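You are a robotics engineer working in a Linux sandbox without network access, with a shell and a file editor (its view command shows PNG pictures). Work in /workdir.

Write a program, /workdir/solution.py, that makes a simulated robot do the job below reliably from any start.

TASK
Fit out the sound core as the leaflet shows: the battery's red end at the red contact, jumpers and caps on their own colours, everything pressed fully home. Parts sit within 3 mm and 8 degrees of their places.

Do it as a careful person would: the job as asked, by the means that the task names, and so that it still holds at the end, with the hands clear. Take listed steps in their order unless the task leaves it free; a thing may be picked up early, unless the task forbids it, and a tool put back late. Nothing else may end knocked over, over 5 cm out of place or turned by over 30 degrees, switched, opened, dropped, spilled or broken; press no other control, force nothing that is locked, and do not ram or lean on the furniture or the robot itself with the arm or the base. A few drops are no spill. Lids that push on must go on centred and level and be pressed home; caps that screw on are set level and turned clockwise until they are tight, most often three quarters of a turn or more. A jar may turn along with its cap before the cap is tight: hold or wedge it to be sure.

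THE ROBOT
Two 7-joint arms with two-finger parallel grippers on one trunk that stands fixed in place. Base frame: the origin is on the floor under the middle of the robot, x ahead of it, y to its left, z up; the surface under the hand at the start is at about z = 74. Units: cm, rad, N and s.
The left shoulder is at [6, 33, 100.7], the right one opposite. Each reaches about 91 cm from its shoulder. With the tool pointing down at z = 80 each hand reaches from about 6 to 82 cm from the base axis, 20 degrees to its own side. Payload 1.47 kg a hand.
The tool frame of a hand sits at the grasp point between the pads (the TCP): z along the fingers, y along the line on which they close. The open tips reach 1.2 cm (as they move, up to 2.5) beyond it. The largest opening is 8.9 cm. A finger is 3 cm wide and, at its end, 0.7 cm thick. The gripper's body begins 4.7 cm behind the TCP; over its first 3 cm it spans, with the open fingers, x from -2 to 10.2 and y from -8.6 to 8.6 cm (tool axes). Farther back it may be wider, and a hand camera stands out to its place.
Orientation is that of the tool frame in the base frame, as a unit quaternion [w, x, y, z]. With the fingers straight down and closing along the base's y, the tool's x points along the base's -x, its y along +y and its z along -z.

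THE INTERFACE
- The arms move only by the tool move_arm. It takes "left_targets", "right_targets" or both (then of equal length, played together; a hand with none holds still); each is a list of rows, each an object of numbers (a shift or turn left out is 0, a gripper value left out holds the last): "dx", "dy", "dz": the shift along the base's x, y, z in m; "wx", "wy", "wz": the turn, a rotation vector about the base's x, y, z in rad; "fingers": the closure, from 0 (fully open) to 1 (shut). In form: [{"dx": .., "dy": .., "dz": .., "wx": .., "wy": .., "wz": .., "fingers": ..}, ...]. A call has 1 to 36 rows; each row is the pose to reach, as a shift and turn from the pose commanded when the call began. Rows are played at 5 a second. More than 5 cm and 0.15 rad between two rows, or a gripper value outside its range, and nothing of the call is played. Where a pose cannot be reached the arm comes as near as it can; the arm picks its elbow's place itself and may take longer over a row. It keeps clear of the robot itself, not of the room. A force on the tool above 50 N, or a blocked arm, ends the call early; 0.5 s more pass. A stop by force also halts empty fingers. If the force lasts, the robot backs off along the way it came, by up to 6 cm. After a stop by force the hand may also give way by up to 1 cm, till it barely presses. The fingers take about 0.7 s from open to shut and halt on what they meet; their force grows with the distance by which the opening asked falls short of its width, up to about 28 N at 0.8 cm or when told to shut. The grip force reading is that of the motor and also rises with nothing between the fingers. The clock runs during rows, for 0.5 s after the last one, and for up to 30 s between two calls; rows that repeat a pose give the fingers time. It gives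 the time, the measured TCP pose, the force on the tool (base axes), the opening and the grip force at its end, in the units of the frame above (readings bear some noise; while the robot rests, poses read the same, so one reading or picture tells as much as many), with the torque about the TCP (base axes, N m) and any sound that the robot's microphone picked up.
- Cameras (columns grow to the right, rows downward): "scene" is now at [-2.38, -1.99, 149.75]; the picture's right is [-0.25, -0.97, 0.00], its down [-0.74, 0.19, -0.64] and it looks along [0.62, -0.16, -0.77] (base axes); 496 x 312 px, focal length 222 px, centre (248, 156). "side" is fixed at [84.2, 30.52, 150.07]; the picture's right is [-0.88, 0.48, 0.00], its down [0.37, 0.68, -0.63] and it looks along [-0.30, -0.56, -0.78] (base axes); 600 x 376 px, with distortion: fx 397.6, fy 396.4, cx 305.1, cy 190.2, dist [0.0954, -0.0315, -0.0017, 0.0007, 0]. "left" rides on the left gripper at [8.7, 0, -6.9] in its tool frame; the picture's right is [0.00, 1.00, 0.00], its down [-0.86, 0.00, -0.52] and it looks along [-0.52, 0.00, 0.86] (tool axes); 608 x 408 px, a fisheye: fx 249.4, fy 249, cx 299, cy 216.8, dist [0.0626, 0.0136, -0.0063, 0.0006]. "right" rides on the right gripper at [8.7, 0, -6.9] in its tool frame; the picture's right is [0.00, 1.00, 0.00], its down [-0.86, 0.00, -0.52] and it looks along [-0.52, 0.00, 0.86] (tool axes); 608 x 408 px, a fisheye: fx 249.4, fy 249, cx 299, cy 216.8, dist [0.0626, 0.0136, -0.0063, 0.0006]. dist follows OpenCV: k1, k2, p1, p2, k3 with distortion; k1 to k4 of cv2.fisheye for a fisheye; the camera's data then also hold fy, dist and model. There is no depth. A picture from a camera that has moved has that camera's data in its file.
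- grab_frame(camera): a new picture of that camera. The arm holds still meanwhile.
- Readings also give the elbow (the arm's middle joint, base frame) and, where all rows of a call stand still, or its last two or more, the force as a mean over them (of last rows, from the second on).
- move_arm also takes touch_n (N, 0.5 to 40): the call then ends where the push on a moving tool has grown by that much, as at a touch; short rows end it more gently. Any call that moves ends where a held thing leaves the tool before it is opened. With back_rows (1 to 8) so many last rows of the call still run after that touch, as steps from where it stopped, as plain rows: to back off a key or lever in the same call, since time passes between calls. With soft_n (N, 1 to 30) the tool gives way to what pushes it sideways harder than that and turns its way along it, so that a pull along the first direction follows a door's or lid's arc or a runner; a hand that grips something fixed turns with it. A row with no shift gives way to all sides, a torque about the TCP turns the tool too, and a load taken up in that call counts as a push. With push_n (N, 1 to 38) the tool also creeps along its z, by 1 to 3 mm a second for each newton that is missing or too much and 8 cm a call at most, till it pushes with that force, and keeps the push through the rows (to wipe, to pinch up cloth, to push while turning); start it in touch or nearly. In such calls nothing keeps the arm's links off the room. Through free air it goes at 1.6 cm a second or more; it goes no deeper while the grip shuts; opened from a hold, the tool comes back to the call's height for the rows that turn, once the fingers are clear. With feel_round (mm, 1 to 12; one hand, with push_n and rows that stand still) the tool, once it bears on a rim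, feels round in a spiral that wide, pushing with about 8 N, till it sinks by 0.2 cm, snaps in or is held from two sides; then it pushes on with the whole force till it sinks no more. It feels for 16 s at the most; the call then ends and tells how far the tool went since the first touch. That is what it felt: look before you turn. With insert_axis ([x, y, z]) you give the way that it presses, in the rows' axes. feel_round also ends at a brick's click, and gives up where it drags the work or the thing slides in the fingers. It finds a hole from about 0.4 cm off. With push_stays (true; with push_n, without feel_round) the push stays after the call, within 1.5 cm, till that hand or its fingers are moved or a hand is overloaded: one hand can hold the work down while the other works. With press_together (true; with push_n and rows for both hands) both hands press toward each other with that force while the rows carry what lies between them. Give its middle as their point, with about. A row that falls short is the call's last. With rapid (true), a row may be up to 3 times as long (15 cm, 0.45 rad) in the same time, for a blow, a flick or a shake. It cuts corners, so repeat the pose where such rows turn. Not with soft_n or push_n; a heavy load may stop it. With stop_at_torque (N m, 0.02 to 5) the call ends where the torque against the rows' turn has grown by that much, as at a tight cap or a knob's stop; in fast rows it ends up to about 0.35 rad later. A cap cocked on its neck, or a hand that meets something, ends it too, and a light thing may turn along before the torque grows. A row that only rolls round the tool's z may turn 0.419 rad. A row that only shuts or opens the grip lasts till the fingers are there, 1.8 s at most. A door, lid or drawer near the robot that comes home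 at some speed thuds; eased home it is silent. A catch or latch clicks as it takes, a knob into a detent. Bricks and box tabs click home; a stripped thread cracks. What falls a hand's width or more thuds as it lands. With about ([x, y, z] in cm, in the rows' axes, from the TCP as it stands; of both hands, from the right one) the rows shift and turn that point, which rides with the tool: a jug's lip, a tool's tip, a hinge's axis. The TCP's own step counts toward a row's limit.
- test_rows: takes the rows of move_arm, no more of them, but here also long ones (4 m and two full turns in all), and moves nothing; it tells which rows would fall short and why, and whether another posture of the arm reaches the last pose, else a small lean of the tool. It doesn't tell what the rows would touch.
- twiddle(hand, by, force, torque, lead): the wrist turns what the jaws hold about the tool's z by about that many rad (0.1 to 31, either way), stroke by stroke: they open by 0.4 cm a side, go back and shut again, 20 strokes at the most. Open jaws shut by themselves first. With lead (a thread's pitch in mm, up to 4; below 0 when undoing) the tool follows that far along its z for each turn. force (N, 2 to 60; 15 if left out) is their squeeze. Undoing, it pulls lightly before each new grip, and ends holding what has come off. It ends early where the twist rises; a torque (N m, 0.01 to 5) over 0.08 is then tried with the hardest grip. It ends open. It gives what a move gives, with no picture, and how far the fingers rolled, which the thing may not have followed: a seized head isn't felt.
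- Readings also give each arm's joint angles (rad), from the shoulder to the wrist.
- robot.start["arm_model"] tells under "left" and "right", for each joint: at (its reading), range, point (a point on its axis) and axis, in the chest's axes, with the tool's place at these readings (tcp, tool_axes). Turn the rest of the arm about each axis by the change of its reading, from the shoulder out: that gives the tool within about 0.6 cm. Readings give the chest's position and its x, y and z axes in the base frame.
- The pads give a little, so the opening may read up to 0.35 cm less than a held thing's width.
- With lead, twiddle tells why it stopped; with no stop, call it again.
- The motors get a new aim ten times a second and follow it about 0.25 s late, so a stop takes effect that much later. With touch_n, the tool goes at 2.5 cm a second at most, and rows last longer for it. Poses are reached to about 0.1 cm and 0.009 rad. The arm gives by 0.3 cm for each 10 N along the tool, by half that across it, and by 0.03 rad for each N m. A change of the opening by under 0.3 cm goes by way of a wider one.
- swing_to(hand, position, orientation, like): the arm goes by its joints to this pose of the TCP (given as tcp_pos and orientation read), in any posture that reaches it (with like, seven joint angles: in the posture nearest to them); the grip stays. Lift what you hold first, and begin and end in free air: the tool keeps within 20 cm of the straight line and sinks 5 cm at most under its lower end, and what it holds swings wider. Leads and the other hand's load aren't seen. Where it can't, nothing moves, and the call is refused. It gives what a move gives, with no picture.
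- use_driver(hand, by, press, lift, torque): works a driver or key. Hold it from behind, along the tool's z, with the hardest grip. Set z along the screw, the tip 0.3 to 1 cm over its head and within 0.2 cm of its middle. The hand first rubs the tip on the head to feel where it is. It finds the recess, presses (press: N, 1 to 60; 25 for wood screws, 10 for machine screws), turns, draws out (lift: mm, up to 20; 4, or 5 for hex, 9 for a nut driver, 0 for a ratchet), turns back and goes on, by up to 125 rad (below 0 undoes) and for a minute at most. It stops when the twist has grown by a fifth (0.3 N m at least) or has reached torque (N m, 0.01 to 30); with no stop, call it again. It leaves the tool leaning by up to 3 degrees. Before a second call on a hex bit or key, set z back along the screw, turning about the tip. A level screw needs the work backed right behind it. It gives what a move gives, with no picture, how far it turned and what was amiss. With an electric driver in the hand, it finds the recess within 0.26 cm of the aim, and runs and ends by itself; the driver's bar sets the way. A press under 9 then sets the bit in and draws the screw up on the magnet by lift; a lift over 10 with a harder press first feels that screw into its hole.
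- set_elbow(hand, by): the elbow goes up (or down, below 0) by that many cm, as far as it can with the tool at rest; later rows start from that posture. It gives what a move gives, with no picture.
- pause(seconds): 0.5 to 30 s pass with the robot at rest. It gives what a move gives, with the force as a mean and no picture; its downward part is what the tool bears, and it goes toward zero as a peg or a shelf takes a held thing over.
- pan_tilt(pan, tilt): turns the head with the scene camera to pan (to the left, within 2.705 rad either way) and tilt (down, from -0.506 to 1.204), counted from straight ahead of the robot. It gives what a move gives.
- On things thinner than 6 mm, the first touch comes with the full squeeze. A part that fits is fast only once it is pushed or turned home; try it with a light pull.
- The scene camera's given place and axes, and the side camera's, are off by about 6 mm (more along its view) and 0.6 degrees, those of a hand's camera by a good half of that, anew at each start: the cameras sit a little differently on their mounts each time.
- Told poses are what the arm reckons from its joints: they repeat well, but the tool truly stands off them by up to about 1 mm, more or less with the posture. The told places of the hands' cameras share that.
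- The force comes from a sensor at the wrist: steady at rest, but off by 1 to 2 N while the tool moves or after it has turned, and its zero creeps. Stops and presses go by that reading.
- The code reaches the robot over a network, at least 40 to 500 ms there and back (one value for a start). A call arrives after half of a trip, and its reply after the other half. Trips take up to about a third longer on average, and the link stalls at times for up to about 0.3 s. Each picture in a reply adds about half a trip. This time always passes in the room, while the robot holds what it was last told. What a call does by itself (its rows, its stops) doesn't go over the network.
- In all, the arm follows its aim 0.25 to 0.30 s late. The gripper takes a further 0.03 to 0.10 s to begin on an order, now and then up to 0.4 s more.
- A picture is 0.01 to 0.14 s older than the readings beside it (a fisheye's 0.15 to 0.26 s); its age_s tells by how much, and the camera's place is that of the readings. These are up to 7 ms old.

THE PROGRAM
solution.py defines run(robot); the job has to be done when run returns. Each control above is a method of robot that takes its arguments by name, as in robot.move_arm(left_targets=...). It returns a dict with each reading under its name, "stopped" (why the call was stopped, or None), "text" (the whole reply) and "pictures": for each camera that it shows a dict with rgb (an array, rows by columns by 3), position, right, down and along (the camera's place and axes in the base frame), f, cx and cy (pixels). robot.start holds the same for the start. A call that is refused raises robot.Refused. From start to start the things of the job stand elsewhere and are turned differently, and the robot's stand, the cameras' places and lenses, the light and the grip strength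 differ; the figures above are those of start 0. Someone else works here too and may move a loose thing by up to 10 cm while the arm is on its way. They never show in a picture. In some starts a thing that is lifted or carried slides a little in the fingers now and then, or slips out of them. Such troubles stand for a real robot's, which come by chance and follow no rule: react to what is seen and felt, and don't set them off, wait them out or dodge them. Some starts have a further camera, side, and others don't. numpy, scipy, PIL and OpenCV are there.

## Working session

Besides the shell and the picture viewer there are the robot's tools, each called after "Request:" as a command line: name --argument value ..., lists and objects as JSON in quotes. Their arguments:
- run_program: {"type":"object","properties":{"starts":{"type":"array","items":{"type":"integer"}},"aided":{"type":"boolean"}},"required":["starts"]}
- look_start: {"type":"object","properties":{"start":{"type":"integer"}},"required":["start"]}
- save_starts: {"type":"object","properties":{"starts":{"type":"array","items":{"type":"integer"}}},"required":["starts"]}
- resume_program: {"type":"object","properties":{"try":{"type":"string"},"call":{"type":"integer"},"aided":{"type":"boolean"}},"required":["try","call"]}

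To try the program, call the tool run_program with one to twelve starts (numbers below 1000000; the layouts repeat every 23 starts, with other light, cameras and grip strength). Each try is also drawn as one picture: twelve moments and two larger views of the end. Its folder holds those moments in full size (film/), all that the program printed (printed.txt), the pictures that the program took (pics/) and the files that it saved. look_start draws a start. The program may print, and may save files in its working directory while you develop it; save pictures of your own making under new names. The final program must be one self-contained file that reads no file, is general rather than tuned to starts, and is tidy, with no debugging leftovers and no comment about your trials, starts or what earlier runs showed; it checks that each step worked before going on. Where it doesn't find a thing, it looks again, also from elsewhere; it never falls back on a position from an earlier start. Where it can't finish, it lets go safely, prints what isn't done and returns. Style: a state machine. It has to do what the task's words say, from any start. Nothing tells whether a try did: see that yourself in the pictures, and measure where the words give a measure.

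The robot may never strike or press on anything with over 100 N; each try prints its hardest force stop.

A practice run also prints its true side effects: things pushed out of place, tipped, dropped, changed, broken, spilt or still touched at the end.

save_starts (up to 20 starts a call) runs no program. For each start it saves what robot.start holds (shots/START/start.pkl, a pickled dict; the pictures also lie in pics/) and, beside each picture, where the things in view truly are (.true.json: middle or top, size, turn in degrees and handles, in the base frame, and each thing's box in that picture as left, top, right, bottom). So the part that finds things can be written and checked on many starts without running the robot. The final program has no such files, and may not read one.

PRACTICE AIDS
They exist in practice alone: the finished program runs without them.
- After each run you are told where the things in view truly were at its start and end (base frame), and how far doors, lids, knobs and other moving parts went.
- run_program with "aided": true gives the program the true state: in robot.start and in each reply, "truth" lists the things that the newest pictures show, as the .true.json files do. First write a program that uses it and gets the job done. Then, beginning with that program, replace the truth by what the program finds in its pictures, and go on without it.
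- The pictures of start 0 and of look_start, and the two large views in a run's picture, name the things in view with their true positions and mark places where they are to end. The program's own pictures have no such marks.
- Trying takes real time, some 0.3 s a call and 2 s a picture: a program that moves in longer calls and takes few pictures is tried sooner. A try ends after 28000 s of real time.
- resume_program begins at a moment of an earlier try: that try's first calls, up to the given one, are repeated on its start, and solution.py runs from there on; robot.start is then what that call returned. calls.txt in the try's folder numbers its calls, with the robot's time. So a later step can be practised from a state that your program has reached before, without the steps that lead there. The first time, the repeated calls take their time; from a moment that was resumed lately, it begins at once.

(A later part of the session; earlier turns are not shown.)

View /workdir/runs/040_start108/film.png

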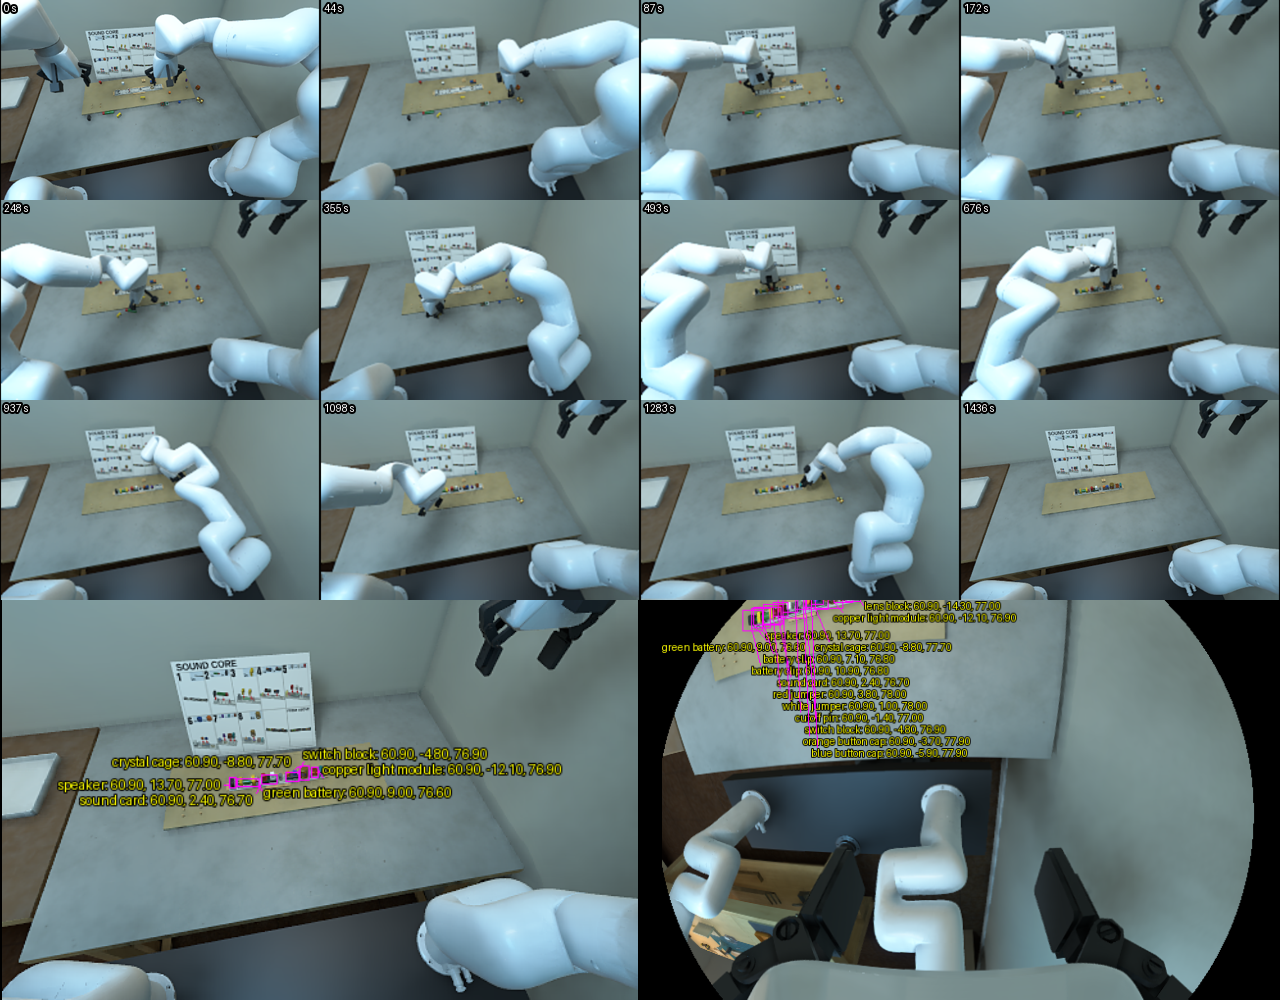

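```bash
cd /workdir; cmp solution.py runs/040_start108/solution.py && echo same; cat runs/040_start*/printed.txt | sed -E 's/.*left the tool.*/dropped/; s/.*has slid.*/slid/; s/.*get hold.*/missed grip/' | sort | uniq -c; head -22 solution.py
```

```text
same
      8 dropped
      3 missed grip
      2 slid
"""Fits out the sound core in the leaflet's order.

The hand cameras are calibrated on the board, and each part is found by matching its shape and paints against their
pictures. `Job`, at the end of this file, is the state machine. After find and survey it takes each part through

    choose -> [search] -> [inspect] -> plan -> pick -> carry -> align -> insert -> check

with side branches that make room round a part, set it down to grip it anew, press it home, or recover from a slip.

Lengths are in cm and poses are 4 x 4 matrices in the base frame. A part's own frame lies in the middle of its
underside as it is fitted. The frames of the board and the spine lie in the middle of the board's top, with x along
the spine from the speaker towards the lens and y towards the leaflet.
"""
import collections
import contextlib
import functools
import itertools
import re

import cv2
import numpy as np
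from scipy.linalg import block_diag
```

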